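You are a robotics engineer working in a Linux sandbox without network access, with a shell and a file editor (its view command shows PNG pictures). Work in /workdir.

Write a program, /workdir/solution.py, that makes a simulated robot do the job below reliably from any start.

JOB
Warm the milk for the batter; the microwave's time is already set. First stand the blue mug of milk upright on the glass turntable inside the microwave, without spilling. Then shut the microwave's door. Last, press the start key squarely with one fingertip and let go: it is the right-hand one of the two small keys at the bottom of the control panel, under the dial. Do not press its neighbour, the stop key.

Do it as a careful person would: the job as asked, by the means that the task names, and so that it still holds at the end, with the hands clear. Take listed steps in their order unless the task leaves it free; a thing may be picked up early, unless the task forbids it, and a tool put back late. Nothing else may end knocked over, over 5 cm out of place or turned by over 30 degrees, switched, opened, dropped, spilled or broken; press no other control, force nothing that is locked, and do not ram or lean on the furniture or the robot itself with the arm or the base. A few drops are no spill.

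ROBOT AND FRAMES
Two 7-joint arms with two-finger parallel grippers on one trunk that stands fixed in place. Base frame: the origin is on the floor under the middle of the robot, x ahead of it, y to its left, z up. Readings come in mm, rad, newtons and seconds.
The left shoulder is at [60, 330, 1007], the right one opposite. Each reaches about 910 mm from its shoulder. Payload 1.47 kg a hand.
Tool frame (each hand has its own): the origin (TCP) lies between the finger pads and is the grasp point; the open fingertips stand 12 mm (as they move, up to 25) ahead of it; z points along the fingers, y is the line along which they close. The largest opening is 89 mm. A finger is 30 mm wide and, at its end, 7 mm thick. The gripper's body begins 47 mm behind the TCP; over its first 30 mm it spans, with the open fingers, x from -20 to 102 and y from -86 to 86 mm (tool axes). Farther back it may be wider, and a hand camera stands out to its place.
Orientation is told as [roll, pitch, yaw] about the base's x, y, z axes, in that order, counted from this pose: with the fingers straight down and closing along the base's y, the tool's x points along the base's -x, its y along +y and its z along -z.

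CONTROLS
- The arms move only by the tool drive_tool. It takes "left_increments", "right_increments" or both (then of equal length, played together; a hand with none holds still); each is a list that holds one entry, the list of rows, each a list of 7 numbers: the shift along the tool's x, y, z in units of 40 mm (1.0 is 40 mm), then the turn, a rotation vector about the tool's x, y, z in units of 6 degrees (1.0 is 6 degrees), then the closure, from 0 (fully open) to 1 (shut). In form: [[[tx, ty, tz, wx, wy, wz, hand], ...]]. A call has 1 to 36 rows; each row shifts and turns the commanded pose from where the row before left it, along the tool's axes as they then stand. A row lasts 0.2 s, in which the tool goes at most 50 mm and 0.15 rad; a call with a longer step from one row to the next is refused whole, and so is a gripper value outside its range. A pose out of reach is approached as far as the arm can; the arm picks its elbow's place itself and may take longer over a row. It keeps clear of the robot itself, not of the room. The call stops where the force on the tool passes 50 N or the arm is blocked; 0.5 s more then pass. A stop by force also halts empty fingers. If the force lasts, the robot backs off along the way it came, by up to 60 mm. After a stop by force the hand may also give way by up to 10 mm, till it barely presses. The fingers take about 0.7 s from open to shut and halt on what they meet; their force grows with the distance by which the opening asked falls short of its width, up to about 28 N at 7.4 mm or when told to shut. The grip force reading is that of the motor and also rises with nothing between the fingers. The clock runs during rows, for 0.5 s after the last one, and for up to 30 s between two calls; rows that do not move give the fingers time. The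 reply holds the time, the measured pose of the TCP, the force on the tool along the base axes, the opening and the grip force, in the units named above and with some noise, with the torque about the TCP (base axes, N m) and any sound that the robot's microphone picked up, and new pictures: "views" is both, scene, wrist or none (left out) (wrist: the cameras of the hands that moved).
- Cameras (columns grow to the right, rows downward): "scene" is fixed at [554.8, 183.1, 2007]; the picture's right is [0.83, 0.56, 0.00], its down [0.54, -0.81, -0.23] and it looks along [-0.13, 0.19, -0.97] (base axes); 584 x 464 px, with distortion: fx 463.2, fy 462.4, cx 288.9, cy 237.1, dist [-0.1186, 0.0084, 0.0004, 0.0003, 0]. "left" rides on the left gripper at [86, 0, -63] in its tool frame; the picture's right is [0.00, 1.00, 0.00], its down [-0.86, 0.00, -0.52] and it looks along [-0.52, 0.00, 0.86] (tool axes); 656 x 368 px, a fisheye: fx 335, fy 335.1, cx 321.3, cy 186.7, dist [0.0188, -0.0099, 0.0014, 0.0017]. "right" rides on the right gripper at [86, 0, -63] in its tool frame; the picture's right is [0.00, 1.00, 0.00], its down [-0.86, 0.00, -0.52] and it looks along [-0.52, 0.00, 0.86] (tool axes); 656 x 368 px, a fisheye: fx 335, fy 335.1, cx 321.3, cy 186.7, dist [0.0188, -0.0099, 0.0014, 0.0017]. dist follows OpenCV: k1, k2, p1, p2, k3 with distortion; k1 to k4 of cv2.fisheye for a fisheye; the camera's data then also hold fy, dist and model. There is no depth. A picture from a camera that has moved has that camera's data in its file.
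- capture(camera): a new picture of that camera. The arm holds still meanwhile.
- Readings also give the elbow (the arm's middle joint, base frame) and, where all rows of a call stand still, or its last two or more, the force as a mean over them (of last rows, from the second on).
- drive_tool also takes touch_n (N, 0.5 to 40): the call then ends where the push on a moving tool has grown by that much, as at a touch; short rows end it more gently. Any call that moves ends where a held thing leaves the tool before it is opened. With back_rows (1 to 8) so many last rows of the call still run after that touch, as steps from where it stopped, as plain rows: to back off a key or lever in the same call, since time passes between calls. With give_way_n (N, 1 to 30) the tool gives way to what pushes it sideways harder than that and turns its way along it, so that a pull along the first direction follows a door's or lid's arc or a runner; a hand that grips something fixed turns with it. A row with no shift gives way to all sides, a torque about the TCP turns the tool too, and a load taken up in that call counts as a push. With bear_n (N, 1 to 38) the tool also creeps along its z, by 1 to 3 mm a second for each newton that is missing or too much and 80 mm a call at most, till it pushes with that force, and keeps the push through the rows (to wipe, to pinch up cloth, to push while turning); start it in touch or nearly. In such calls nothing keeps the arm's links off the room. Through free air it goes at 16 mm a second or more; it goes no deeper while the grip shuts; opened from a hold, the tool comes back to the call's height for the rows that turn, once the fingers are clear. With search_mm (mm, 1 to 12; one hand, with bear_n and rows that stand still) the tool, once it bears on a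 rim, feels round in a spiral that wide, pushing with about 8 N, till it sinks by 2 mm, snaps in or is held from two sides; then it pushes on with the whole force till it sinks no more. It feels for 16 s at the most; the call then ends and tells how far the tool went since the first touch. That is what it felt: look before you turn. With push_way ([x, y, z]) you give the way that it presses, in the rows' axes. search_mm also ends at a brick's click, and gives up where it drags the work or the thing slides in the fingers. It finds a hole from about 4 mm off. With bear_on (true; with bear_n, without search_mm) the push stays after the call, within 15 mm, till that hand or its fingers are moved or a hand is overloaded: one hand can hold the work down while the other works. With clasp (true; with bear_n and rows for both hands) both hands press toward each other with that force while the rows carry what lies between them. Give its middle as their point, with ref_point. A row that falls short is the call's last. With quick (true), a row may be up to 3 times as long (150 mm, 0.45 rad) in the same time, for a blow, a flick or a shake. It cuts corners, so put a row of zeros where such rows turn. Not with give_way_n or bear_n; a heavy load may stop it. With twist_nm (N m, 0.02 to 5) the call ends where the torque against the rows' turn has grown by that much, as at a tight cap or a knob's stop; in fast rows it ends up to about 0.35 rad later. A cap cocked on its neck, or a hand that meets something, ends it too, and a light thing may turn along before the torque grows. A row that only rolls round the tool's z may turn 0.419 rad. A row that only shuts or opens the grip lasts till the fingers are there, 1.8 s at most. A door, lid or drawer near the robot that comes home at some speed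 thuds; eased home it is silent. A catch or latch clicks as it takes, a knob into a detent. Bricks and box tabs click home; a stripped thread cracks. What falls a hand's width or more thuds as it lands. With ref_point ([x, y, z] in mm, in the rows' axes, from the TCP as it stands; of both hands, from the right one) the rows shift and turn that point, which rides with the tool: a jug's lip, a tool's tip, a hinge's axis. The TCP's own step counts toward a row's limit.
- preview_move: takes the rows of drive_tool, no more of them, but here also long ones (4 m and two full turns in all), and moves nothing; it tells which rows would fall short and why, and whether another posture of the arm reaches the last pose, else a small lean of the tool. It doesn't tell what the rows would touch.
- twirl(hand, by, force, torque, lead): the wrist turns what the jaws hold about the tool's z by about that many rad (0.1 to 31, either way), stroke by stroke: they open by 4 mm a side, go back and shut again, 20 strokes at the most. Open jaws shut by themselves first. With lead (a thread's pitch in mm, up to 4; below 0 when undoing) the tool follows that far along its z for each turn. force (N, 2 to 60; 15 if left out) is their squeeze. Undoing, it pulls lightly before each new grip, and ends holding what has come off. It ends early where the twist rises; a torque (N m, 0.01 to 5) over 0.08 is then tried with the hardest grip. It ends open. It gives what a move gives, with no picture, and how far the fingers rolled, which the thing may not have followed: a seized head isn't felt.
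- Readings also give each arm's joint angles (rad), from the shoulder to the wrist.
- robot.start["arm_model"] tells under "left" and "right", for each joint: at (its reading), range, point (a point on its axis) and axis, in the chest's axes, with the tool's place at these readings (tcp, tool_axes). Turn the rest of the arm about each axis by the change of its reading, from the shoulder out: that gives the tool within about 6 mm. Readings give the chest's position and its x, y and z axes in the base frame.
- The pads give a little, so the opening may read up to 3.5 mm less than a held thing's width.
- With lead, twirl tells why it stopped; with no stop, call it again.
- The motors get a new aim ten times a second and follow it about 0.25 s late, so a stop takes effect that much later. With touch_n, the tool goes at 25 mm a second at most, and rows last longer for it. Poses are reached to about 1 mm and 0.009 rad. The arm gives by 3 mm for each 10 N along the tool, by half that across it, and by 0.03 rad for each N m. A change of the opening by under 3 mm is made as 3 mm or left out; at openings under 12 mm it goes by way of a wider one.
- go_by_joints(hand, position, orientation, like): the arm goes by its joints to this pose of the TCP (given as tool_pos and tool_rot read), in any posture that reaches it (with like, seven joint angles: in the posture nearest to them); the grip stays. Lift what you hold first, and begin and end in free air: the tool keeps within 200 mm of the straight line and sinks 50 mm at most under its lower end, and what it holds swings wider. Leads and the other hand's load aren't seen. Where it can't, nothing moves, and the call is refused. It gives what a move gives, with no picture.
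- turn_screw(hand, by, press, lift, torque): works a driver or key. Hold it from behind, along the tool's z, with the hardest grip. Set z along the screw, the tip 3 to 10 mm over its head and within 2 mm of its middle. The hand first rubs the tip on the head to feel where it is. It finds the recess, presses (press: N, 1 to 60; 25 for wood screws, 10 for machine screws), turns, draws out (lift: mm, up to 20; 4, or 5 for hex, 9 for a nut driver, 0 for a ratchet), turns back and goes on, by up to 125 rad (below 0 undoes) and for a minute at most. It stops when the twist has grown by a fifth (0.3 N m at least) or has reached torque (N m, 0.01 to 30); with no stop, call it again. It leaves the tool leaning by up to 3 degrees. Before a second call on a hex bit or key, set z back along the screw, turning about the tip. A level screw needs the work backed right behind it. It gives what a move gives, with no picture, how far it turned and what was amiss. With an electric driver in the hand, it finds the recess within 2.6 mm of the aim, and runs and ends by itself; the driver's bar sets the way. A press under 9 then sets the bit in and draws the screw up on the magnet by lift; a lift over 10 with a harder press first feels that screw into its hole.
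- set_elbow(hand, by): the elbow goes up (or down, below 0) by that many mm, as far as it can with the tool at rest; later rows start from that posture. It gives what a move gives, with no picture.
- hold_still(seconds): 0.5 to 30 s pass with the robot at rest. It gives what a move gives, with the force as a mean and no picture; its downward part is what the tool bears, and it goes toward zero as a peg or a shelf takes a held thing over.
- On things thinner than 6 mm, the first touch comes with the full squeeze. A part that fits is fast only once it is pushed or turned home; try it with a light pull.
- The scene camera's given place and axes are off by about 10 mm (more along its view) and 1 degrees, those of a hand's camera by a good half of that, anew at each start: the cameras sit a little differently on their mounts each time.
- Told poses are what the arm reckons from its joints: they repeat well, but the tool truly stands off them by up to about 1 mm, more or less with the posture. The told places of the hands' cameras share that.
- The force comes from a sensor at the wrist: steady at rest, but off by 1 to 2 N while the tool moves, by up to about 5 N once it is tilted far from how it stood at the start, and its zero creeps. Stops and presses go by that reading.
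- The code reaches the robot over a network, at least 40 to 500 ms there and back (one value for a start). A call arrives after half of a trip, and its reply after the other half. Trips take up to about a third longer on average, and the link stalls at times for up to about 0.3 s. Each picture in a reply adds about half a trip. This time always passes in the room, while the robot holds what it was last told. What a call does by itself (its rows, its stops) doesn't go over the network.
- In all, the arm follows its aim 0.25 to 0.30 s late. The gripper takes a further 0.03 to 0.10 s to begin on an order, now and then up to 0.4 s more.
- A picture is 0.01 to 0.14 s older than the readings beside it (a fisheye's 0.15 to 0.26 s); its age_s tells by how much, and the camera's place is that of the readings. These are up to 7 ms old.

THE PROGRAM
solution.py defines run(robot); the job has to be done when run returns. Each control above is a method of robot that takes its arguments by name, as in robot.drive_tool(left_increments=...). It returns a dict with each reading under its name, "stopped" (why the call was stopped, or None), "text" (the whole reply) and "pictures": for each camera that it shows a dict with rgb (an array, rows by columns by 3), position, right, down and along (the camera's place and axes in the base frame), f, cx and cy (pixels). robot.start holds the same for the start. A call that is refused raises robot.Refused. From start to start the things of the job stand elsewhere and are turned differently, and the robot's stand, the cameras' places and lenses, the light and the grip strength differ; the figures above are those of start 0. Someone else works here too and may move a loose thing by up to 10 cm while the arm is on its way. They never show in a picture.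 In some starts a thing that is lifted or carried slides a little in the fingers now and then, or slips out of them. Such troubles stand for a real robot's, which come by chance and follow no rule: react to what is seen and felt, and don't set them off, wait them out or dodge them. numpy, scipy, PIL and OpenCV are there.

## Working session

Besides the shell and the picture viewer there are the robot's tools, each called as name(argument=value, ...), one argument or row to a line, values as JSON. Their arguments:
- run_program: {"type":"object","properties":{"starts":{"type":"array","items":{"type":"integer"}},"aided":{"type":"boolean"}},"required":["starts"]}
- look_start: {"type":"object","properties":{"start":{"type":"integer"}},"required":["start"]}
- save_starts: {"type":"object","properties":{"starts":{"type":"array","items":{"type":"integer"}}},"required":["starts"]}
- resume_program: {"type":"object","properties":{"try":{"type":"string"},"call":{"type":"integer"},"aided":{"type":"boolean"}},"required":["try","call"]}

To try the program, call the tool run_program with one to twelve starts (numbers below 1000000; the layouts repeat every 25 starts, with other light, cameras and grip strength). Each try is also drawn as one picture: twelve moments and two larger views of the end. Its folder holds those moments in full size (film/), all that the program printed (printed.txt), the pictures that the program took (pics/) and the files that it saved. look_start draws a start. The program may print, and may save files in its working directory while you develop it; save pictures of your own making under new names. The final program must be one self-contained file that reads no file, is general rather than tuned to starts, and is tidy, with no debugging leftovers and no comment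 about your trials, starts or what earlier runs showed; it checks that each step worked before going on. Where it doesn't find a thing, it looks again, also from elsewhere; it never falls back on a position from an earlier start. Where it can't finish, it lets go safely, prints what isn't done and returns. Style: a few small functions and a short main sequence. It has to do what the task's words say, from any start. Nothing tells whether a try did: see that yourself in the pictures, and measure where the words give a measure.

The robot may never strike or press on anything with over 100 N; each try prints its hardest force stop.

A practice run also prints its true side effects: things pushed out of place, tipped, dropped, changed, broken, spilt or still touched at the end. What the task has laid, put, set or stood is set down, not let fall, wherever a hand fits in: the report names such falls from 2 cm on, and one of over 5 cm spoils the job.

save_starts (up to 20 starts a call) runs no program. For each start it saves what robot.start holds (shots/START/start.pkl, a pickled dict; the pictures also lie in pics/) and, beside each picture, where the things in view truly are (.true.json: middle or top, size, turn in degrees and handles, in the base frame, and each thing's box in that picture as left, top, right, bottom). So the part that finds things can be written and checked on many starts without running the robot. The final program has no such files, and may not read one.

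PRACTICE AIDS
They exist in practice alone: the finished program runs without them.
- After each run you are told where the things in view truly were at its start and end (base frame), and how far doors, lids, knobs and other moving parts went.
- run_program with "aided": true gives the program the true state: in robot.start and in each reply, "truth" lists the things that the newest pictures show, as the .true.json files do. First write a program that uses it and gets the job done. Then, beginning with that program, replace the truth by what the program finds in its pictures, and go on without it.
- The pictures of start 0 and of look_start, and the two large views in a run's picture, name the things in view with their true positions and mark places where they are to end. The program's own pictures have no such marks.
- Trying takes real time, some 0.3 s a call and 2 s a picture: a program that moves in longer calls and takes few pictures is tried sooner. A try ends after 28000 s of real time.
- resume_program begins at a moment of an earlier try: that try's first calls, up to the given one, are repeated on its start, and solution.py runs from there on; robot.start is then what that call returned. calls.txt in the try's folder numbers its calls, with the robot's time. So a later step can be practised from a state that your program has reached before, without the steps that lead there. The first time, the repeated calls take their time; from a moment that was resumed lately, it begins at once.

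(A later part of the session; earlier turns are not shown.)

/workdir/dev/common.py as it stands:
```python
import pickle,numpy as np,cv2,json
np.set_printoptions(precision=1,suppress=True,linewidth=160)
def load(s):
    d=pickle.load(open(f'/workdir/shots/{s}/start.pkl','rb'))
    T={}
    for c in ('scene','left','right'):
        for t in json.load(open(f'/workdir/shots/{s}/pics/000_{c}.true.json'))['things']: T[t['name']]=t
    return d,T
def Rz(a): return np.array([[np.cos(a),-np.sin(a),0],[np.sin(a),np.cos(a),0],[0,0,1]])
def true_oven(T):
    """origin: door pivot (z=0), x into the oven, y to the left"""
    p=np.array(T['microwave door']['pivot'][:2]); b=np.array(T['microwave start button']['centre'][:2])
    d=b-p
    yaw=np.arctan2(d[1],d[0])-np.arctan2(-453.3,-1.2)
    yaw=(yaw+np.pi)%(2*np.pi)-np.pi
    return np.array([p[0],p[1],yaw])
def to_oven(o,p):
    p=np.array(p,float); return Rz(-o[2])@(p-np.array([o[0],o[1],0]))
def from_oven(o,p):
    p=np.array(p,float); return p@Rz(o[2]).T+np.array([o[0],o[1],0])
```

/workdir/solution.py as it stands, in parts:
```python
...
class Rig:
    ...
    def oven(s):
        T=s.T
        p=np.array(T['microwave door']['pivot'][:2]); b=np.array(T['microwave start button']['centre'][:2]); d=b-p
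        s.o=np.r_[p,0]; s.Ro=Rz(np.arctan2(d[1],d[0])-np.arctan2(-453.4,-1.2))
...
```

View /workdir/dev/z.png

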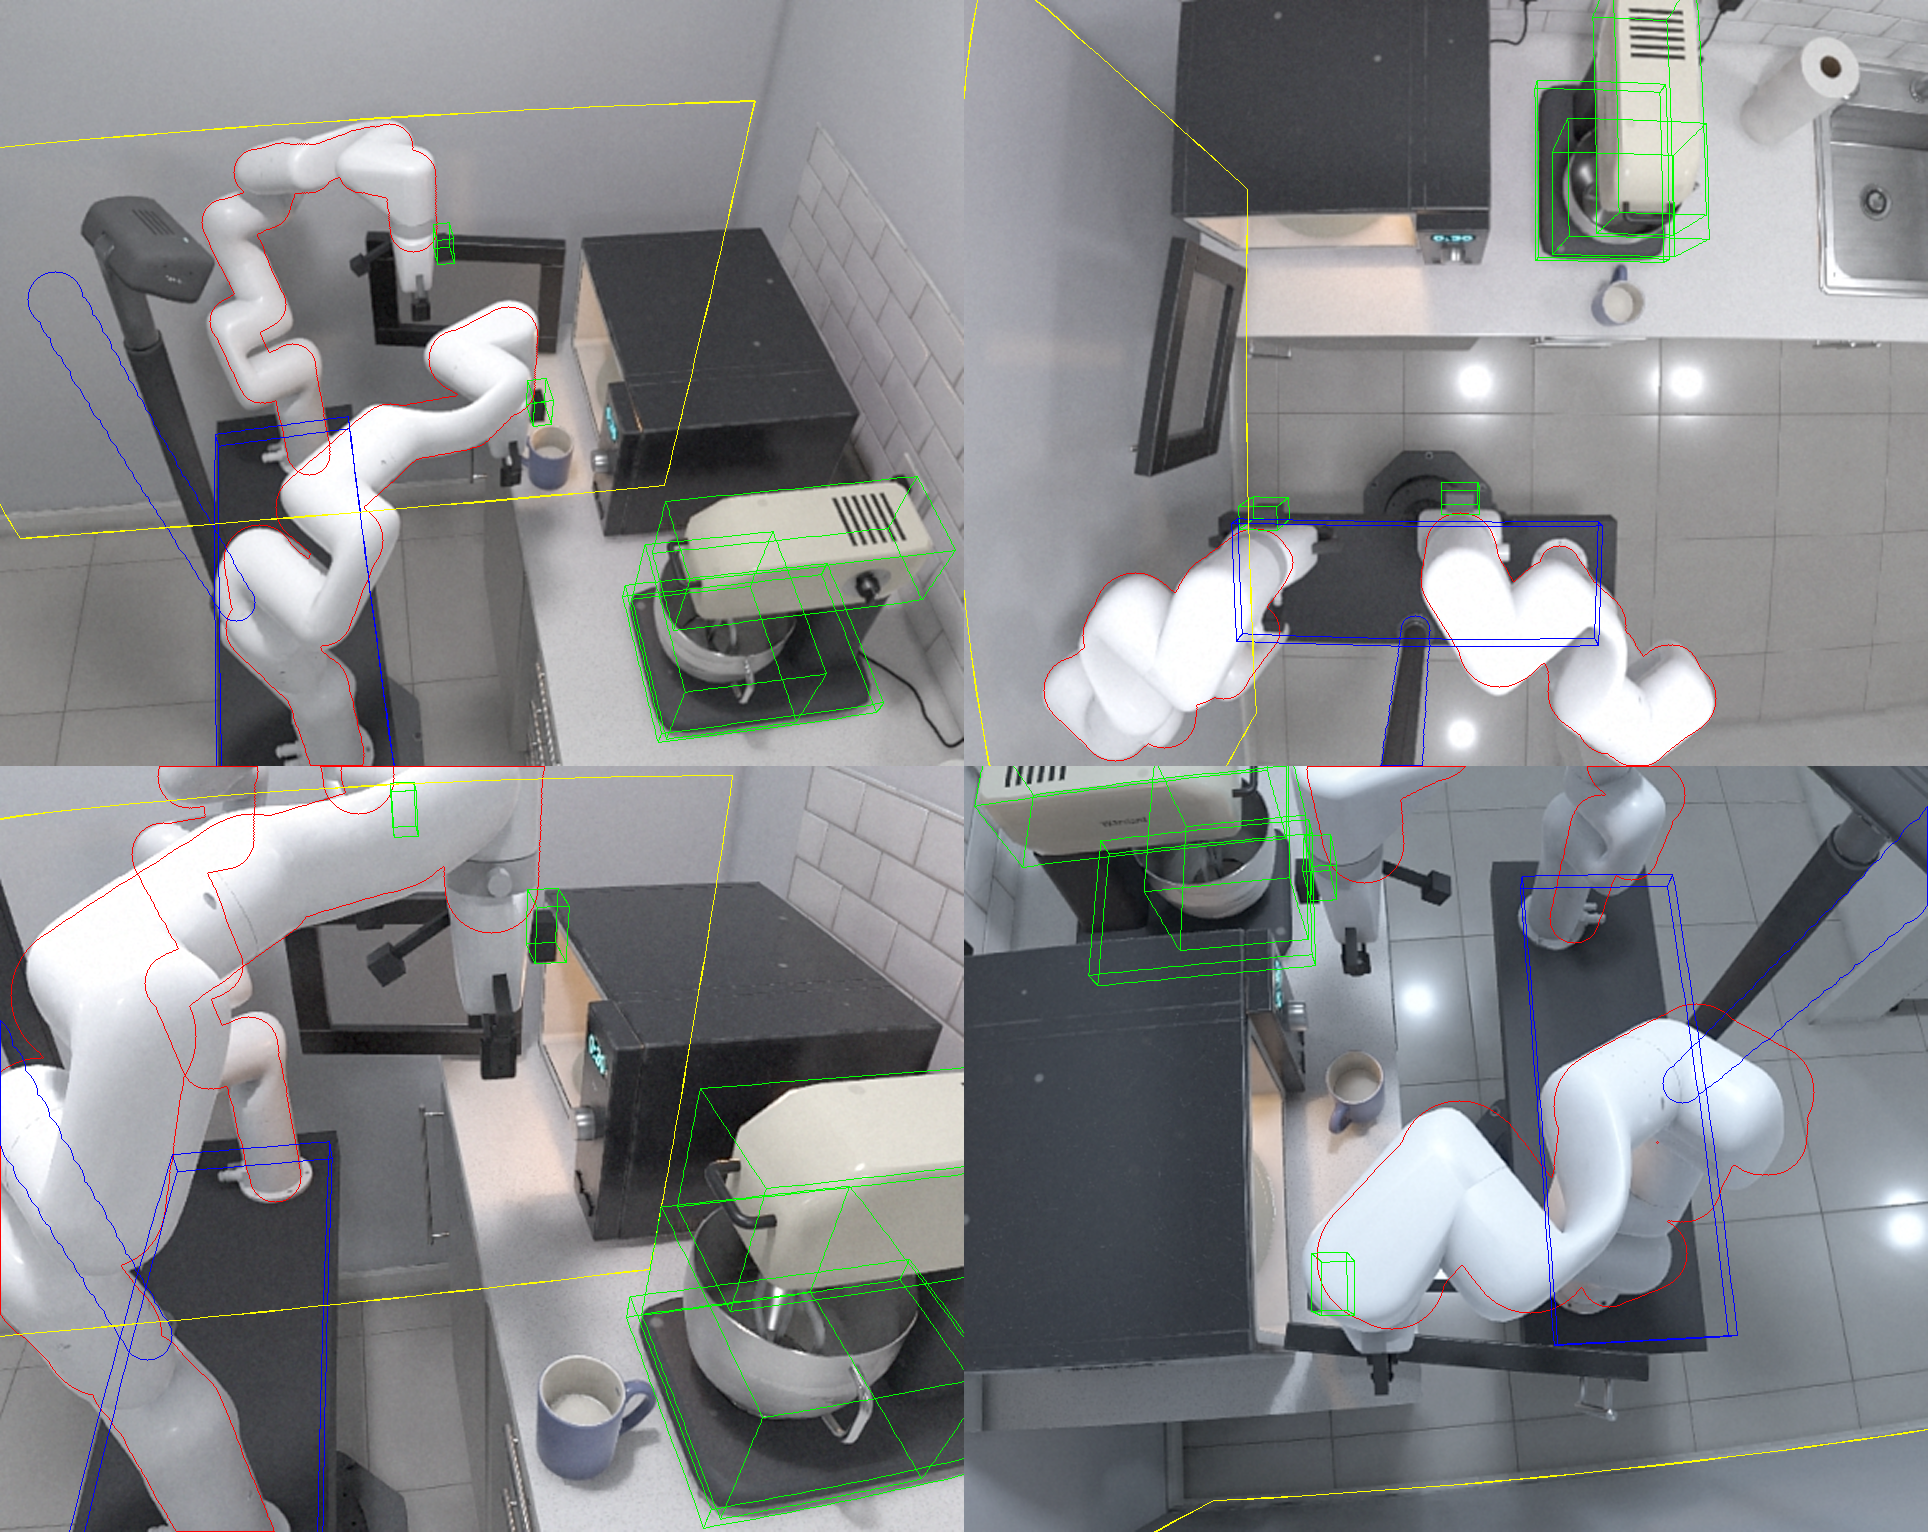

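```bash
mkdir -p /workdir/src; cd /workdir/src; cat > 10_model.py <<'E'
"""Stand the mug of milk on the microwave's turntable, shut the door and press the start key.

The microwave, its door and the mug are found by matching solid models to the pictures. Each step
draws many possible tool paths, follows them with a model of either arm and runs the roomiest one.

Lengths are in mm, angles in rad, poses are 4 x 4 matrices. The oven's frame has its origin on the
floor under the door's hinge, x into the oven and y to the left.
"""
from dataclasses import dataclass

import cv2
import numpy as np
from scipy.ndimage import map_coordinates
from scipy.optimize import least_squares
from scipy.spatial.transform import Rotation

RNG = np.random.default_rng(0)
rad = np.radians


class Failed(Exception):
    """A step could not be done."""


# ---------------------------------------------------------------- poses and solids

def shift(x=0.0, y=0.0, z=0.0):
    offset = np.stack(np.broadcast_arrays(x, y, z), -1)
    pose = np.tile(np.eye(4), offset.shape[:-1] + (1, 1))
    pose[..., :3, 3] = offset
    return pose


def turn(axis, angle):
    i, j = {"x": (1, 2), "y": (2, 0), "z": (0, 1)}[axis]
    pose = np.tile(np.eye(4), np.shape(angle) + (1, 1))
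    pose[..., i, i] = pose[..., j, j] = np.cos(angle)
    pose[..., j, i], pose[..., i, j] = np.sin(angle), -np.sin(angle)
    return pose


def upright(x, y, z, yaw):
    return shift(x, y, z) @ turn("z", yaw)


def yaw_of(pose):
    return np.arctan2(pose[..., 1, 0], pose[..., 0, 0])


def wrap(angle):
    return (angle + np.pi) % (2 * np.pi) - np.pi


def apply(pose, points):
    return points @ np.swapaxes(pose[..., :3, :3], -1, -2) + pose[..., None, :3, 3]


def tool_pose(position, heading, pitch, roll=0.0):
    """The tool along a heading, pitched down and rolled; with no roll its camera is on top."""
    level = turn("y", np.pi / 2) @ turn("z", np.pi)
    return upright(*position, heading) @ turn("y", pitch) @ level @ turn("z", roll)


def box(x, y, z):
    """A solid as a row: middle, half sizes, yaw and the radius that rounds it seen from above."""
    spans = np.array([x, y, z], float)
    return [*spans.mean(1), *np.ptp(spans, axis=1) / 2, 0.0, 0.0]


def cylinder(x, y, z, radius):
    return [x, y, np.mean(z), 0.0, 0.0, np.ptp(z) / 2, 0.0, radius]


def placed(solids, pose):
    moved = np.tile(solids, pose.shape[:-2] + (1, 1))
    moved[..., :3] = apply(pose, solids[:, :3])
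    moved[..., 6] += yaw_of(pose)[..., None]
    return moved


def joined(*groups):
    batch = np.broadcast_shapes(*(g.shape[:-2] for g in groups))
    return np.concatenate([np.broadcast_to(g, batch + g.shape[-2:]) for g in groups], -2)


def gaps(centres, radii, solids):
    """The gap between every ball and every solid, shaped (..., balls, solids)."""
    solids = np.moveaxis(solids.astype(np.float32)[..., None, :, :], -1, 0)
    x, y, z = np.moveaxis(centres.astype(np.float32)[..., None, :], -1, 0)
    x, y, cos, sin = x - solids[0], y - solids[1], np.cos(solids[6]), np.sin(solids[6])

    def corner(a, b):
        outside = np.sqrt(np.maximum(a, 0) ** 2 + np.maximum(b, 0) ** 2)
        return outside + np.minimum(np.maximum(a, b), 0)

    flat = corner(abs(cos * x + sin * y) - solids[3], abs(cos * y - sin * x) - solids[4])
    return corner(flat - solids[7], abs(z - solids[2]) - solids[5]) - radii[:, None]


def ball_gaps(centres, radii, other_centres, other_radii):
    squares = ((centres ** 2).sum(-1)[..., None] + (other_centres ** 2).sum(-1)[..., None, :]
               - 2 * centres @ np.swapaxes(other_centres, -1, -2))
    return np.sqrt(np.maximum(squares, 0)) - radii[:, None] - other_radii


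def balls(capsules):
    """Rows of x, y, z and radius that fill capsules given as (one end, other end, radius)."""
    rows = []
    for a, b, radius in capsules:
        count = int(np.ceil(np.linalg.norm(np.subtract(a, b)) / max(radius, 11))) + 1
        rows += [[*centre, radius] for centre in np.linspace(a, b, count)]
    return np.array(rows)


# ---------------------------------------------------------------- the kitchen and the mug

COUNTER_Z, COUNTER_EDGE = 910.0, -137.0
TURNTABLE = np.array([195.0, -195.0, 962.0])
START_KEY = np.array([-3.0, -453.5, 959.0])
DOOR_TOP, DOOR_WIDTH, DOOR_OPEN = 1196.0, 373.0, rad(100)
MUG_RADIUS, MUG_HEIGHT = 39.0, 95.0

PANEL = box((1, 385), (-486, -377), (924, 1198))
KITCHEN = np.array([
    PANEL,
    box((31, 385), (-377, -363), (924, 1198)),           # right wall of the cavity
    box((31, 385), (-27, 1), (924, 1198)),               # left wall
    box((31, 385), (-377, 1), (1172, 1198)),             # roof
    box((31, 385), (-377, 1), (910, 950)),               # floor
    box((355, 385), (-377, 1), (924, 1198)),             # back
    cylinder(*TURNTABLE[:2], (950, TURNTABLE[2]), 151),
    box((-22, 1), (-452, -411), (1047, 1087)),           # dial
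    box((-3, 1), (-470, -393), (950, 968)),              # keys
    box((COUNTER_EDGE, 500), (-2000, 20), (0, COUNTER_Z)),
    box((-180, 0), (-2000, 20), (0, 865)),               # handles of the cupboards
    box((-2000, 500), (295, 600), (0, 2500)),            # side wall
    box((440, 800), (-2000, 600), (0, 2500)),            # back wall
    box((13, 365), (-850, -595), (910, 950)),            # mixer: foot, bowl, head
    cylinder(118, -723, (950, 1101), 102),
    box((15, 420), (-800, -655), (1101, 1262)),
    box((80, 440), (-1150, -820), (910, 1200)),          # bowl's handle and paper towel
])
DOOR = np.array([
    box((0, 28), (-DOOR_WIDTH, 0), (925, DOOR_TOP)),
    box((-46, 0), (-357, -337), (960, 1162)),            # handle
])
MUG = np.array([
    cylinder(0, 0, (0, MUG_HEIGHT), MUG_RADIUS),
    box((MUG_RADIUS, 77), (-7, 7), (20, 87)),            # handle
])
MUG_BALLS = balls([((0, 0, 45), (0, 0, 60), MUG_RADIUS), ((66, 0, 45), (66, 0, 74), 11)])


def door_pose(oven, angle):
    return oven @ turn("z", -np.asarray(angle))


# ---------------------------------------------------------------- the robot's body

SIDE = {"left": -1, "right": 1}
OTHER = {"left": "right", "right": "left"}
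SHOULDER = {"left": shift(60, 330, 1007), "right": shift(60, -330, 1007)}
JOINT_OFFSETS = [shift(), shift(), shift(0, 0, 293), shift(52.5), shift(-77.5, 0, 342.5),
                 shift(), shift(-76, 0, 97)]
FLANGE_TO_TOOL = upright(0, 0, 149.8, np.pi)
JOINT_LOW = np.array([-2.65, -1.75, -2.65, 0.62, -2.65, -1.4, -2.65])
JOINT_HIGH = np.array([2.65, 1.75, 2.65, 2.9, 2.65, 2.4, 2.65])
OPEN_GAP, FINGER_THICKNESS = 89.0, 7.5
TRUNK = np.array([
    box((-145, 165), (-475, 475), (600, 742)),           # platform
    cylinder(-100, 0, (742, 1400), 40),                  # mast
    box((-170, 70), (-125, 125), (1370, 1600)),          # head
])
LINK_BALLS = [balls(capsules) for capsules in (          # of the right arm; the left one mirrors it
    [((0, 0, -180), (0, 0, 0), 45), ((0, 30, 0), (0, 60, 0), 44)],
    [((0, 68, 40), (0, 68, 125), 41), ((0, 34, 128), (0, 0, 130), 44), ((0, 0, 170), (0, 0, 170), 42)],
    [((0, 0, -90), (52, 40, 0), 44), ((52, 5, 0), (52, -65, 0), 42)],
    [((-26, -70, 23), (-77, -66, 68), 40), ((-77, -33, 69), (-77, 0, 70), 42),
     ((-77, 0, 110), (-77, 0, 190), 42)],
    [((0, -15, -120), (0, -58, -65), 34), ((0, -56, -30), (0, -54, 0), 37), ((0, -18, 0), (0, 20, 0), 40)],
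    [((-38, 6, 0), (-76, 0, 0), 41), ((-76, 0, 35), (-76, 0, 75), 40)],
)]
LINK_OF_BALL = np.concatenate([[link] * len(rows) for link, rows in enumerate(LINK_BALLS)])
LINK_RADII = np.concatenate(LINK_BALLS)[:, 3]


def fingertip_reach(gap):
    return 25 - 13 * (gap / OPEN_GAP) ** 2


def finger_balls(gap):
    y, tip = (gap + FINGER_THICKNESS) / 2, fingertip_reach(gap)
    return balls([((x, side * y, tip - 4), (x, side * y, tip - 34), 4)
                  for side in (1, -1) for x in (-11, 0, 11)])


def palm_balls(gap):
    """The hand without its fingers: knuckles, body, camera on its stalk and the box opposite."""
    y, tip = gap / 2, fingertip_reach(gap)
    capsules = [((0, -32, -67), (0, 32, -67), 20), ((0, -24, -95), (0, 24, -95), 29),
                ((0, -16, -132), (0, 16, -132), 38), ((88, 0, -68), (88, 0, -68), 21),
                ((70, 0, -85), (40, 0, -112), 9)]
    for side in (1, -1):
        capsules += [((0, side * (y + 11), tip - 46), (0, side * (y + 30), tip - 73), 12),
                     ((0, side * (y / 2 + 12), tip - 58), (0, side * (y / 2 + 12), tip - 58), 10),
                     ((-44, side * 10, -97), (-44, side * 10, -123), 16)]
    return balls(capsules)


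def hand_balls(gap):
    return np.vstack([finger_balls(gap), palm_balls(gap)])


def link_poses(hand, q):
    """The poses of the seven links and the tool, shaped (..., 8, 4, 4)."""
    pose, poses = SHOULDER[hand], []
    for i, offset in enumerate(JOINT_OFFSETS):
        joint = turn("y", q[..., i]) if i % 2 else turn("z", SIDE[hand] * q[..., i])
        pose = pose @ offset @ joint
        poses.append(pose)
    return np.stack(poses + [pose @ FLANGE_TO_TOOL], -3)


def tool_at(hand, q):
    return link_poses(hand, q)[..., 7, :, :]


def link_centres(hand, poses):
    return np.concatenate([apply(poses[..., link, :, :], rows[:, :3] * [1, SIDE[hand], 1])
                           for link, rows in enumerate(LINK_BALLS)], -2)


def arm_balls(hand, q, gap=OPEN_GAP):
    """The centres and radii of the balls that fill an arm with its hand."""
    poses, rows = link_poses(hand, q), hand_balls(gap)
    centres = np.concatenate([link_centres(hand, poses), apply(poses[..., 7, :, :], rows[:, :3])], -2)
    return centres, np.r_[LINK_RADII, rows[:, 3]]


def step_toward(hand, q, goal):
    """One least-motion step of the joints toward a tool pose, and how far off the tool was."""
    lever = 300.0
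    poses = link_poses(hand, q)
    tool = poses[:, 7]
    axes = np.stack([poses[:, i, :3, 1] if i % 2 else SIDE[hand] * poses[:, i, :3, 2]
                     for i in range(7)], 1)
    arms = (tool[:, None, :3, 3] - poses[:, :7, :3, 3]) / lever
    rates = np.concatenate([np.cross(axes, arms), axes], 2)
    twist = Rotation.from_matrix(goal[:, :3, :3] @ np.swapaxes(tool[:, :3, :3], 1, 2)).as_rotvec()
    error = np.hstack([(goal[:, :3, 3] - tool[:, :3, 3]) / lever, twist])
    damped = np.swapaxes(rates, 1, 2) @ rates + 1e-4 * np.eye(6)
    step = (rates @ np.linalg.solve(damped, error[..., None]))[..., 0]
    step /= np.maximum(1, abs(step).max(1, keepdims=True) / 0.4)
    return q + step, np.linalg.norm(error, axis=1) * lever


def follow(hand, q, paths, slack=0.0):
    """Joint angles along tool paths (paths, steps, 4, 4) and the numbers of those that work."""
    alive, track = np.arange(len(q)), np.zeros(paths.shape[:2] + (7,))
    for i in range(paths.shape[1]):
        before = q
        for _ in range(3):
            q, miss = step_toward(hand, q, paths[alive, i])
        inside = ((q > JOINT_LOW - slack) & (q < JOINT_HIGH + slack)).all(1)
        works = inside & (miss < 2) & (abs(q - before).max(1) < 0.3 + slack)
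        alive, q = alive[works], q[works]
        track[alive, i] = q
        if not len(alive):
            break
    return track[alive], alive


def postures(hand, goals, near):
    """For each tool pose a posture that tries to reach it, from a random guess or from near."""
    q = RNG.uniform(JOINT_LOW * [0.6, 0.6, 0.6, 1, 1, 1, 1], JOINT_HIGH * [0.6, 0.6, 0.6, 1, 1, 1, 1],
                    (len(goals), 7))
    q[::3] = near + RNG.normal(0, 0.2, q[::3].shape)
    for _ in range(22):
        q = step_toward(hand, np.clip(q, JOINT_LOW + 0.05, JOINT_HIGH - 0.05), goals)[0]
    return q
E
cat > 20_plan.py <<'E'


# ---------------------------------------------------------------- planning

LIFT = 12.0            # how high the mug is carried over what lies under it
STAND_OFF = 90.0       # how far before the mug a grasp begins


@dataclass
class World:
    """What is known of the room and of the arms' postures."""
    oven: np.ndarray
    door: float
    mug: np.ndarray
    q: dict
    rest: dict
    fixtures: np.ndarray

    def solids(self):
        """All that stands still: the kitchen (the control panel first), the trunk, the camera."""
        return joined(placed(KITCHEN, self.oven), self.fixtures)

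    def all_solids(self):
        mug = [] if self.mug is None else [placed(MUG, self.mug)]
        return joined(self.solids(), placed(DOOR, door_pose(self.oven, self.door)), *mug)


@dataclass
class Options:
    """Tool paths (paths, steps, 4, 4) to choose from, with what a choice has to mind."""
    paths: np.ndarray
    costs: np.ndarray
    gap: float
    movers: np.ndarray     # the door and the mug at each step, as (paths, steps, solids, 8)
    touched: list          # those of the movers that the fingers are meant to touch


@dataclass
class Plan:
    hand: str
    start: np.ndarray
    path: np.ndarray
    index: int
    cost: float


def crowding(gap, least, scale):
    """A cost that grows as a gap narrows and is infinite under the least one."""
    return np.where(gap < least, np.inf, np.exp(-(np.maximum(gap, least) - least) / scale))


def arm_room(hand, q, gap, solids, other_q):
    """The narrowest gap of an arm's links to the solids, and of the arm to the robot itself."""
    centres, radii = arm_balls(hand, q, gap)
    links, moving = slice(0, len(LINK_RADII)), np.flatnonzero(LINK_OF_BALL > 0)
    rank = np.r_[LINK_OF_BALL, np.full(len(radii) - len(LINK_RADII), 7)]
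    room = gaps(centres[..., links, :], radii[links], solids)
    room = np.minimum(room[..., moving, :].min((-1, -2)), room.min((-1, -2)) + 10)
    bulky = radii > 10
    centres, radii, rank = centres[..., bulky, :], radii[bulky], rank[bulky]
    others = arm_balls(OTHER[hand], other_q)
    to_other = ball_gaps(centres, radii, others[0][others[1] > 10], others[1][others[1] > 10])
    to_self = ball_gaps(centres, radii, centres, radii)[..., rank[:, None] - rank >= 3]
    return room, np.minimum(to_other.min((-1, -2)) - 25, to_self.min(-1) + 10)


def hand_cost(world, options, index):
    """How crowded the hand is along one of the paths."""
    path, fingers, palm = options.paths[index], finger_balls(options.gap), palm_balls(options.gap)
    solids = joined(options.movers[index], world.solids())
    finger_room = gaps(apply(path, fingers[:, :3]), fingers[:, 3], solids).min((0, 1))
    finger_room[options.touched] = np.inf
    palm_room = gaps(apply(path, palm[:, :3]), palm[:, 3], solids).min((0, 1))
    return crowding(np.minimum(finger_room, palm_room), 4, 6).sum()


def arm_cost(world, hand, track, options, index):
    """How crowded and how near its joints' limits the arm is along one of the paths."""
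    solids = joined(options.movers[index], world.solids())
    room, self_room = arm_room(hand, track, options.gap, solids, world.rest[OTHER[hand]])
    leeway = np.minimum(track - JOINT_LOW, JOINT_HIGH - track).min()
    return (2 * crowding(room.min(), 12, 15) + crowding(self_room.min(), 20, 15)
            + 0.5 * np.exp(-max(leeway, -0.3) / 0.15))


def choose(world, options, hands=("left", "right"), tries=2500, shortlist=150):
    """The best of the options with the hand and the posture to begin it in, or None."""
    costs = np.array([cost + hand_cost(world, options, i) if np.isfinite(cost) else cost
                      for i, cost in enumerate(options.costs)])
    best = None
    for hand in hands:
        wrists = apply(options.paths, np.array([[0, 0, -247.0]]))[..., 0, :]
        reach = np.linalg.norm(wrists - SHOULDER[hand][:3, 3], axis=-1).max(1)
        usable = np.flatnonzero(np.isfinite(costs) & (reach < 720))
        if not len(usable):
            continue
        picks = np.resize(usable, tries)
        starts = postures(hand, options.paths[picks, 0], world.q[hand])
        tracks, alive = follow(hand, starts, options.paths[picks])
        picks = picks[alive]
        travel = 0.06 * np.linalg.norm(tracks[:, 0] - world.q[hand], axis=1)
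        lower_bounds = costs[picks] + travel
        checked = 0
        for k in np.argsort(lower_bounds):
            if best and (lower_bounds[k] > best.cost or checked > shortlist):
                break
            cost = lower_bounds[k] + arm_cost(world, hand, tracks[k], options, picks[k])
            checked += np.isfinite(cost)
            if cost < (best.cost if best else np.inf):
                best = Plan(hand, tracks[k, 0], options.paths[picks[k]], picks[k], cost)
    return best


def through(waypoints, steps):
    """Rows of numbers that pass through the waypoints, in so many steps from each to the next."""
    points = [np.stack(np.broadcast_arrays(*point), -1) for point in waypoints]
    points = np.broadcast_arrays(*points)
    legs = [np.linspace(a, b, n + 1)[1:] for a, b, n in zip(points, points[1:], steps)]
    return np.moveaxis(np.concatenate([points[0][None]] + legs), 0, -2)


# A carry passes these marks: its first pose, the grasp, the hover over the goal, the release.
APPROACH_STEPS, CARRY_STEPS, LEAVE_STEPS = [3], [1, 2, 14, 3, 8, 1], [3, 7]
GRASP = sum(APPROACH_STEPS)
RELEASE = GRASP + sum(CARRY_STEPS)


def draw_carries(world, into_oven, count):
    """Random ways to grasp the mug and carry it, into the oven or to a spot before it.

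    The handle's bearing limits the grasps; one that can enter the oven needs it pointing away.
    """
    draw = lambda low, high: RNG.uniform(low, high, count)
    mug = np.linalg.inv(world.oven) @ world.mug
    handle = yaw_of(mug)
    if into_oven:
        pitch, roll, depth = rad(draw(2, 24)), np.zeros(count), draw(26, 42)
        heading = wrap(handle + rad(draw(-60, 60)))
        last_heading = rad(draw(-30, 35))
        goal = TURNTABLE[:, None] + [-75 * draw(0, 1) ** 2, draw(-15, 15), np.zeros(count)]
        costs = (np.hypot(*(goal - TURNTABLE[:, None])[:2]) / 45) ** 2
    else:
        pitch = rad(np.minimum(draw(5, 110), 90))
        roll = np.pi * (draw(0, 1) < 0.5) * (pitch > rad(65))
        depth = draw(18, 26) + 14 * (pitch < rad(25))
        heading = rad(draw(-100, 100)) * np.where(pitch > rad(65), 1.8, 1)
        last_heading = heading + wrap(-handle + rad(draw(-90, 90)) * draw(0, 1))
        goal = np.array([draw(-75, -50), draw(-300, -170), np.full(count, COUNTER_Z)])
        costs = (wrap(handle + last_heading - heading) / rad(35)) ** 2
    return dict(pitch=pitch, roll=roll, depth=depth, back=draw(0, 6) * np.cos(pitch), heading=heading,
                last_heading=last_heading, lane=draw(-98, -65), x=goal[0], y=goal[1], z=goal[2],
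                side=draw(-50, 30) * into_oven, cost=costs)


def carry_options(world, way):
    """The tool's paths for such ways: approach, carry the mug low along the counter, leave."""
    mug = np.linalg.inv(world.oven) @ world.mug
    (x, y, z), first, last = mug[:3, 3], way["heading"], way["last_heading"]
    goal_x, goal_y, goal_z, lane = way["x"], way["y"], way["z"], way["lane"]
    front_y, inside = goal_y + way["side"], goal_z > COUNTER_Z
    front_x = np.where(inside, lane, goal_x)
    spots = through([
        (x, y, z, first, STAND_OFF), (x, y, z, first, 0), (x, y, z + LIFT, first, 0),
        (lane, y, z + LIFT, first, 0), (lane, front_y, COUNTER_Z + LIFT, last, 0),
        (front_x, front_y, goal_z + LIFT, last, 0), (goal_x, goal_y, goal_z + LIFT, last, 0),
        (goal_x, goal_y, goal_z, last, 0), (goal_x, goal_y, goal_z, last, STAND_OFF * (1 - 0.4 * inside)),
        (front_x + 60 * inside, front_y, goal_z + 10, last, STAND_OFF),
    ], APPROACH_STEPS + CARRY_STEPS + LEAVE_STEPS)
    foot = world.oven @ upright(*np.moveaxis(spots[..., :4], -1, 0))
    grip = tool_pose((-way["back"], 0, MUG_HEIGHT - way["depth"]), 0, way["pitch"], way["roll"])
    paths = foot @ grip[:, None] @ shift(z=-spots[..., 4])
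    mugs = foot @ turn("z", yaw_of(mug) - first)[:, None]
    mugs[:, RELEASE:] = mugs[:, RELEASE, None]
    door = placed(DOOR, door_pose(world.oven, world.door))
    carried = apply(mugs[:, GRASP + 2:RELEASE], MUG_BALLS[:, :3])
    room = np.array([gaps(centres, MUG_BALLS[:, 3], joined(world.solids(), door)).min()
                     for centres in carried])
    costs = way["cost"] + crowding(room, 5, 5)
    return Options(paths, costs, OPEN_GAP, joined(placed(MUG, mugs), door), [0])


def door_options(world, last_angle, count):
    """Ways to swing the door to an angle with the shut fingers on its outer face."""
    draw = lambda low, high: RNG.uniform(low, high, count)
    first_angle = world.door
    if last_angle > 0:
        radius, height = draw(170, 320), draw(1160, 1176)
        pitch, roll = rad(draw(10, 90)), rad(90) * RNG.integers(-2, 3, count)
        first = rad(draw(-150, 120))
        last = first + draw(0, 1) * (first_angle - last_angle)
    else:
        radius, height = draw(250, 305), draw(1100, 1176)
        pitch, roll = rad(draw(0, 35)), rad(90) * RNG.integers(-1, 2, count)
        last = rad(draw(-35, 30))
        first = last - draw(0, 1) * first_angle
    spots = through([(first_angle, first, 50), (first_angle, first, 0), (last_angle, last, 0),
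                     (last_angle, last, 55)], [2, 20, 2])
    angle, heading, away = np.moveaxis(spots, -1, 0)
    tools = tool_pose((0, -radius[:, None], height[:, None]), heading + angle, pitch[:, None], roll[:, None])
    tools = tools @ shift(z=-fingertip_reach(0))
    fingers = finger_balls(0)
    centres = apply(tools, fingers[:, :3])
    foremost = np.where(centres[..., 2] < DOOR_TOP, centres[..., 0] + fingers[:, 3], -np.inf).max(-1)
    doors = door_pose(world.oven, angle)
    paths = doors @ shift(-foremost - away) @ tools
    costs = (320 - radius) / 300
    return Options(paths, costs, 0.0, joined(placed(DOOR, doors), placed(MUG, world.mug)), [0])


def key_options(world, count):
    """Ways to meet the start key head on with one finger of the open hand.

    The hand is rolled, so that it clears the counter and its other finger passes beside the oven.
    """
    draw = lambda low, high: RNG.uniform(low, high, count)
    pitch, roll = rad(draw(0, 8)), rad(draw(-42, -25))
    away = np.linspace(90, 0, 7)
    tips = tool_pose((START_KEY[0] - away, *START_KEY[1:]), 0, pitch[:, None], roll[:, None])
    finger = shift(0, -(OPEN_GAP + FINGER_THICKNESS) / 2, fingertip_reach(OPEN_GAP))
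    paths = world.oven @ tips @ np.linalg.inv(finger)
    movers = placed(DOOR, door_pose(world.oven, np.zeros(paths.shape[:2])))
    panel, keys = len(DOOR), len(DOOR) + 8
    return Options(paths, (pitch / rad(6)) ** 2, OPEN_GAP, movers, [panel, keys])


def rest_posture(world, hand):
    """A posture with the arm folded up and back, out of the other arm's and the door's way."""
    q = np.tile([0.0, -0.9, 0.0, 1.7, 0.0, -0.5, 0.0], (105, 1))
    q[:, 0], q[:, 6] = np.linspace(-2.6, 2.6, len(q)), np.clip(world.q[hand][6], -1.2, 1.2)
    centres, radii = arm_balls(hand, q)
    room = gaps(centres, radii, world.all_solids()).min((1, 2))
    swings = placed(DOOR, door_pose(world.oven, np.linspace(0, world.door, 40))).reshape(-1, 8)
    swing_room = gaps(centres, radii, swings).min((1, 2))
    return q[np.argmax(np.minimum(room, 70) + 5 * np.minimum(swing_room, 60) - 4 * abs(q[:, 0] + 0.3))]


def free_room(world, hand, q, gap):
    """The narrowest gap round an arm that moves freely, for each posture."""
    solids, rows = world.all_solids(), hand_balls(gap)
    room, self_room = arm_room(hand, q, gap, solids, world.q[OTHER[hand]])
    hand_room = gaps(apply(tool_at(hand, q), rows[:, :3]), rows[:, 3], solids).min((-1, -2))
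    return np.minimum(np.minimum(room, self_room), hand_room)


def find_route(world, hand, goal, gap, margin=35.0):
    """Postures from the present one to the goal with free straight ways between them, or None."""
    ends = np.array([world.q[hand], goal])
    end_room = free_room(world, hand, ends, gap) - 3

    def is_free(a, b):
        q = np.linspace(a, b, int(abs(b - a).max() / 0.04) + 2)
        from_ends = abs(q[:, None] - ends).max(2)
        needed = np.minimum((end_room + 40 * np.maximum(from_ends - 0.1, 0)).min(1), margin)
        return all((free_room(world, hand, q[k::4], gap) >= needed[k::4]).all() for k in (0, 2, 1, 3)
                   if k < len(q))

    trees, route = [[[ends[0]]], [[ends[1]]]], None
    for attempt in range(1500):
        grown, other = trees[attempt % 2], trees[1 - attempt % 2]
        nearest = lambda tree, q: min(tree, key=lambda branch: ((branch[-1] - q) ** 2).sum())
        if attempt:
            aim = np.clip(ends[RNG.integers(2)] + RNG.normal(0, RNG.uniform(0.2, 1.5), 7),
                          JOINT_LOW, JOINT_HIGH)
            branch = nearest(grown, aim)
            new = branch[-1] + (aim - branch[-1]) / max(1, abs(aim - branch[-1]).max() / 0.7)
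            if not is_free(branch[-1], new):
                continue
            grown.append(branch + [new])
        bridge = nearest(other, grown[-1][-1])
        if is_free(grown[-1][-1], bridge[-1]):
            route = (grown[-1] + bridge[::-1])[::-1 if attempt % 2 else 1]
            break
    if route is None:
        return None
    short, at = [route[0]], 0
    while at < len(route) - 1:
        at = next(k for k in range(len(route) - 1, at, -1) if k == at + 1 or is_free(route[at], route[k]))
        short.append(route[at])
    return short
E
cat > ../dev/build.sh <<'E'
#!/bin/bash
# build.sh [extra files]: concatenates src into dev/sol.py and solution.py
cd /workdir; cat src/*.py > dev/sol.py; cat dev/sol.py "$@" > solution.py
E
chmod +x ../dev/build.sh; ../dev/build.sh
cat > ../dev/offline.py <<'E'
import sys,time
import common as C
from sol import *
def true_world(s):
    d,T=C.load(s);o=C.true_oven(T);m=T['mug']
    cam=d['pictures']['scene']['position']
    w=World(upright(o[0],o[1],0,o[2]),DOOR_OPEN,upright(m['centre'][0],m['centre'][1],910,rad(m['yaw'])),{h:np.array(d[h+'_joint angles']) for h in SIDE},{},np.vstack([TRUNK,[box(*[(c-60,c+60) for c in cam])]]))
    w.rest={h:rest_posture(w,h) for h in SIDE}
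    return w
def desc(p,way=None):
    if p is None: return 'NONE'
    s='%s c=%.2f'%(p.hand,p.cost)
    if way: s+=' '+' '.join('%s=%.0f'%(k[:6],np.degrees(v[p.index]) if k in('pitch','roll','heading','last_heading') else v[p.index]) for k,v in way.items() if k in('pitch','roll','heading','last_heading','x'))
    return s
if __name__=='__main__':
  for s in map(int,sys.argv[1:]):
    w=true_world(s);t=time.time();out=[]
    for h in SIDE:
        r=find_route(w,h,w.rest[h],89);out.append('rest %s q1=%.1f n=%s'%(h[0],w.rest[h][0],r and len(r)));w.q[h]=w.rest[h]
    for k in range(4):
        way=draw_carries(w,True,400);o=carry_options(w,way);p=choose(w,o);out.append('IN '+desc(p,way))
        if p: break
        way=draw_carries(w,False,1200);o=carry_options(w,way);p=choose(w,o);out.append('TURN '+desc(p,way))
        if not p: break
        m=o.movers[p.index,-1,0];w.mug=upright(m[0],m[1],910,m[6]);out.append('h=%.0f'%np.degrees(wrap(m[6]-yaw_of(w.oven))))
    w.mug=w.oven@shift(*TURNTABLE)
    p=choose(w,door_options(w,0,400));out.append('\n     door1go '+desc(p))
    p=choose(w,door_options(w,rad(45),600));out.append('door45 '+desc(p));w.door=rad(45)
    p=choose(w,door_options(w,0,300));out.append('door0 '+desc(p));w.door=0
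    p=choose(w,key_options(w,40));out.append('key '+desc(p))
    print(s,'%.0fs'%(time.time()-t),' | '.join(out),flush=True)
E
cd ../dev; export OMP_NUM_THREADS=1; (python3 offline.py 23 0 & python3 offline.py 11 21; wait)
```

```text
11 15s rest l q1=-0.3 n=2 | rest r q1=-0.3 n=2 | IN left c=2.87 pitch=9 roll=0 headin=36 last_h=27 x=195 | 
     door1go left c=2.46 | door45 left c=0.62 | door0 left c=0.51 | key right c=0.58
23 25s rest l q1=-0.3 n=2 | rest r q1=-0.3 n=2 | IN NONE | TURN right c=1.06 pitch=12 roll=0 headin=21 last_h=19 x=-68 | h=-6 | IN left c=1.50 pitch=9 roll=0 headin=14 last_h=-0 x=175 | 
     door1go NONE | door45 left c=0.67 | door0 left c=0.52 | key right c=0.51
21 14s rest l q1=-0.3 n=2 | rest r q1=-0.3 n=2 | IN NONE | TURN NONE | 
     door1go left c=1.18 | door45 left c=0.64 | door0 left c=0.48 | key right c=0.46
0 11s rest l q1=-0.3 n=2 | rest r q1=-0.3 n=2 | IN left c=1.71 pitch=7 roll=0 headin=-20 last_h=24 x=178 | 
     door1go NONE | door45 left c=0.70 | door0 left c=0.57 | key left c=0.51
```

```bash
cd /workdir/src; python3 - <<'E'
s=open('20_plan.py').read()
a=s.index('def draw_carries');b=s.index('def carry_options')
s=s[:a]+'''def grip_pose(way):
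    """The tool over the foot of the mug, with x along the tool's heading."""
    return tool_pose((-way["back"], 0, MUG_HEIGHT - way["depth"]), 0, way["pitch"], way["roll"])


def draw_grasps(world, count, highest_pitch):
    """Random grasps round the mug's body in which the hand misses the handle and the room."""
    draw = lambda low, high: RNG.uniform(low, high, 12 * count)
    pitch = np.minimum(draw(rad(2), highest_pitch), np.pi / 2)
    steep = pitch > rad(65)
    way = dict(pitch=pitch, roll=np.pi * steep * (draw(0, 1) < 0.5), back=draw(0, 6) * np.cos(pitch),
               depth=np.where(pitch < rad(25), draw(28, 42), draw(18, 28)),
               heading=rad(draw(-90, 90)) * np.where(steep, 2, 1))
    tools = upright(*world.mug[:3, 3], yaw_of(world.oven) + way["heading"]) @ grip_pose(way)
    rows = hand_balls(OPEN_GAP)
    room = np.concatenate([gaps(apply(some, rows[:, :3]), rows[:, 3], world.all_solids()).min((1, 2))
                           for some in np.array_split(tools, 12)])
    return {name: values[room > 4][:count] for name, values in way.items()}


def draw_insertions(world, count):
    """Ways to take the mug with a near level hand and stand it on the turntable."""
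    way = draw_grasps(world, count, rad(24))
    draw = lambda low, high: RNG.uniform(low, high, len(way["pitch"]))
    short, aside = 75 * draw(0, 1) ** 2, draw(-15, 15)
    return dict(way, last_heading=rad(draw(-30, 35)), lane=draw(-98, -65), slant=draw(-50, 30),
                x=TURNTABLE[0] - short, y=TURNTABLE[1] + aside, z=TURNTABLE[2] + 0 * short,
                cost=(np.hypot(short, aside) / 45) ** 2)


def draw_regrasps(world, count):
    """Ways to set the mug down nearer to the oven's mouth, its handle turned toward the oven."""
    way = draw_grasps(world, count, rad(105))
    draw = lambda low, high: RNG.uniform(low, high, len(way["pitch"]))
    mug = np.linalg.inv(world.oven) @ world.mug
    swing = wrap(rad(draw(-40, 40)) - yaw_of(mug)) * np.minimum(draw(0.2, 1.6), 1)
    y = np.where(draw(0, 1) < 0.5, draw(-300, -170), mug[1, 3] + draw(0, 1) * (-240 - mug[1, 3]))
    askew = np.maximum(abs(wrap(yaw_of(mug) + swing)) - rad(20), 0)
    return dict(way, last_heading=way["heading"] + swing, lane=draw(-98, -65), slant=0 * y,
                x=draw(-90, -50), y=y, z=COUNTER_Z + 0 * y, cost=(askew / rad(35)) ** 2 + abs(y + 230) / 150)


'''+s[b:]
s=s.replace('way["side"]','way["slant"]')
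s=s.replace('''    grip = tool_pose((-way["back"], 0, MUG_HEIGHT - way["depth"]), 0, way["pitch"], way["roll"])
    paths = foot @ grip[:, None] @''','''    paths = foot @ grip_pose(way)[:, None] @''')
open('20_plan.py','w').write(s)
s=open('../dev/offline.py').read()
s=s.replace('draw_carries(w,True,400)','draw_insertions(w,500)').replace('draw_carries(w,False,1200)','draw_regrasps(w,1000)').replace("'last_heading','x'))","'last_heading','x','y'))").replace("p=choose(w,door_options(w,0,400));out.append('\\n     door1go '+desc(p))","")
open('../dev/offline.py','w').write(s)
E
../dev/build.sh; cd ../dev; export OMP_NUM_THREADS=1; (python3 offline.py $(seq 0 2 24) > o1.txt 2>&1 & python3 offline.py $(seq 1 2 23) >o2.txt 2>&1; wait); cat o1.txt o2.txt | sort -n | sed 's/rest . //g; s/pitch/p/g; s/headin/h0/g; s/last_h/h1/g; s/ roll=0//g'
```

```text
0 10s q1=-0.3 n=2 | q1=-0.3 n=2 | IN left c=1.64 p=13 h0=-17 h1=11 x=194 y=-196 | door45 left c=0.67 | door0 left c=0.60 | key left c=0.48
1 16s q1=-0.3 n=2 | q1=-0.3 n=2 | IN NONE | TURN right c=1.42 p=58 h0=55 h1=-5 x=-67 y=-206 | h=12 | IN right c=1.27 p=11 h0=-23 h1=-5 x=195 y=-203 | door45 left c=1.23 | door0 right c=0.57 | key NONE
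2 21s q1=-0.3 n=2 | q1=-0.3 n=2 | IN NONE | TURN left c=2.27 p=81 roll=180 h0=2 h1=165 x=-88 y=-181 | h=-13 | IN left c=1.21 p=14 h0=17 h1=9 x=187 y=-204 | door45 left c=0.69 | door0 left c=0.55 | key right c=0.46
3 21s q1=-0.3 n=2 | q1=-0.3 n=2 | IN NONE | TURN right c=0.97 p=9 h0=-37 h1=16 x=-85 y=-207 | h=-23 | IN left c=1.55 p=10 h0=-0 h1=-4 x=164 y=-195 | door45 left c=0.65 | door0 left c=0.46 | key right c=0.47
4 22s q1=-0.2 n=2 | q1=-0.3 n=3 | IN right c=1.99 p=13 h0=-0 h1=9 x=179 y=-205 | door45 NONE | door0 left c=0.70 | key right c=0.76
5 8s q1=-0.3 n=2 | q1=-0.3 n=2 | IN right c=2.51 p=12 h0=77 h1=29 x=172 y=-190 | door45 left c=0.93 | door0 right c=0.53 | key NONE
6 10s q1=-0.3 n=2 | q1=-0.3 n=2 | IN right c=1.96 p=9 h0=-73 h1=-3 x=188 y=-185 | door45 left c=1.19 | door0 right c=0.55 | key NONE
7 27s q1=-0.3 n=2 | q1=-0.3 n=2 | IN NONE | TURN right c=6.71 p=47 h0=-52 h1=44 x=-68 y=-265 | h=-100 | IN NONE | TURN left c=0.94 p=61 h0=-81 h1=29 x=-59 y=-220 | h=10 | IN left c=1.69 p=12 h0=9 h1=2 x=164 y=-185 | door45 left c=0.66 | door0 left c=0.47 | key right c=0.45
8 9s q1=-0.3 n=2 | q1=-0.3 n=2 | IN right c=2.37 p=16 h0=45 h1=14 x=192 y=-191 | door45 left c=1.63 | door0 right c=0.54 | key NONE
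9 18s q1=-0.3 n=2 | q1=-0.3 n=2 | IN NONE | TURN right c=1.02 p=56 h0=8 h1=4 x=-75 y=-228 | h=-19 | IN left c=1.37 p=12 h0=3 h1=9 x=182 y=-198 | door45 left c=0.67 | door0 left c=0.50 | key right c=0.52
10 21s q1=-0.3 n=2 | q1=-0.3 n=2 | IN NONE | TURN left c=1.29 p=85 h0=-157 h1=8 x=-79 y=-258 | h=-14 | IN left c=1.85 p=12 h0=31 h1=3 x=193 y=-200 | door45 left c=0.67 | door0 left c=0.61 | key left c=0.53
11 14s q1=-0.3 n=2 | q1=-0.3 n=2 | IN left c=2.70 p=7 h0=29 h1=9 x=190 y=-189 | door45 left c=0.66 | door0 left c=0.50 | key left c=0.54
12 12s q1=-0.3 n=2 | q1=-0.3 n=2 | IN right c=5.30 p=12 h0=69 h1=25 x=137 y=-191 | door45 left c=1.17 | door0 left c=0.50 | key right c=0.55
13 11s q1=-0.3 n=2 | q1=-0.3 n=2 | IN left c=1.92 p=10 h0=-20 h1=9 x=169 y=-208 | door45 left c=0.70 | door0 left c=0.47 | key right c=0.48
14 12s q1=-0.3 n=2 | q1=-0.3 n=2 | IN NONE | TURN right c=1.63 p=84 roll=180 h0=-50 h1=-204 x=-85 y=-234 | h=12 | IN right c=1.24 p=12 h0=-28 h1=2 x=185 y=-203 | door45 left c=0.86 | door0 right c=0.55 | key NONE
15 15s q1=-0.3 n=2 | q1=-0.3 n=3 | IN NONE | TURN right c=1.04 p=70 h0=60 h1=-12 x=-77 y=-232 | h=-10 | IN right c=1.36 p=16 h0=-33 h1=-18 x=194 y=-204 | door45 left c=0.94 | door0 right c=0.53 | key NONE
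16 14s q1=-0.3 n=2 | q1=-0.3 n=2 | IN NONE | TURN right c=1.58 p=46 h0=76 h1=-10 x=-60 y=-251 | h=13 | IN right c=1.44 p=7 h0=-20 h1=-14 x=195 y=-191 | door45 right c=0.97 | door0 right c=0.55 | key NONE
17 21s q1=-0.3 n=3 | q1=-0.3 n=2 | IN left c=2.00 p=11 h0=8 h1=24 x=169 y=-189 | door45 left c=2.09 | door0 left c=0.66 | key right c=0.66
18 18s q1=-0.3 n=2 | q1=-0.3 n=2 | IN NONE | TURN right c=4.74 p=61 h0=-30 h1=83 x=-78 y=-543 | h=-53 | IN left c=1.40 p=12 h0=-48 h1=-6 x=176 y=-204 | door45 left c=0.60 | door0 left c=0.47 | key right c=0.47
19 28s q1=-0.3 n=2 | q1=-0.3 n=2 | IN NONE | TURN left c=1.30 p=86 h0=110 h1=-41 x=-78 y=-215 | h=1 | IN right c=1.65 p=4 h0=14 h1=10 x=182 y=-189 | door45 left c=0.67 | door0 left c=0.53 | key left c=0.56
20 9s q1=-0.3 n=2 | q1=-0.3 n=2 | IN right c=2.15 p=16 h0=58 h1=16 x=174 y=-185 | door45 left c=1.38 | door0 right c=0.55 | key NONE
21 37s q1=-0.3 n=2 | q1=-0.3 n=2 | IN NONE | TURN left c=7.73 p=40 h0=-46 h1=43 x=-69 y=-260 | h=-103 | IN NONE | TURN left c=0.97 p=64 h0=-77 h1=30 x=-63 y=-250 | h=4 | IN left c=1.76 p=12 h0=-19 h1=-1 x=161 y=-184 | door45 left c=0.68 | door0 left c=0.47 | key right c=0.47
22 26s q1=-0.2 n=2 | q1=-0.3 n=2 | IN left c=2.17 p=14 h0=-18 h1=14 x=173 y=-206 | door45 NONE | door0 left c=0.71 | key right c=0.72
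23 18s q1=-0.3 n=2 | q1=-0.3 n=2 | IN NONE | TURN right c=1.20 p=53 h0=26 h1=22 x=-65 y=-218 | h=-8 | IN left c=1.22 p=11 h0=6 h1=2 x=192 y=-196 | door45 left c=0.74 | door0 left c=0.49 | key right c=0.52
24 18s q1=-0.2 n=2 | q1=-0.3 n=2 | IN left c=2.16 p=12 h0=-40 h1=24 x=177 y=-195 | door45 left c=0.92 | door0 left c=0.62 | key right c=0.62
```

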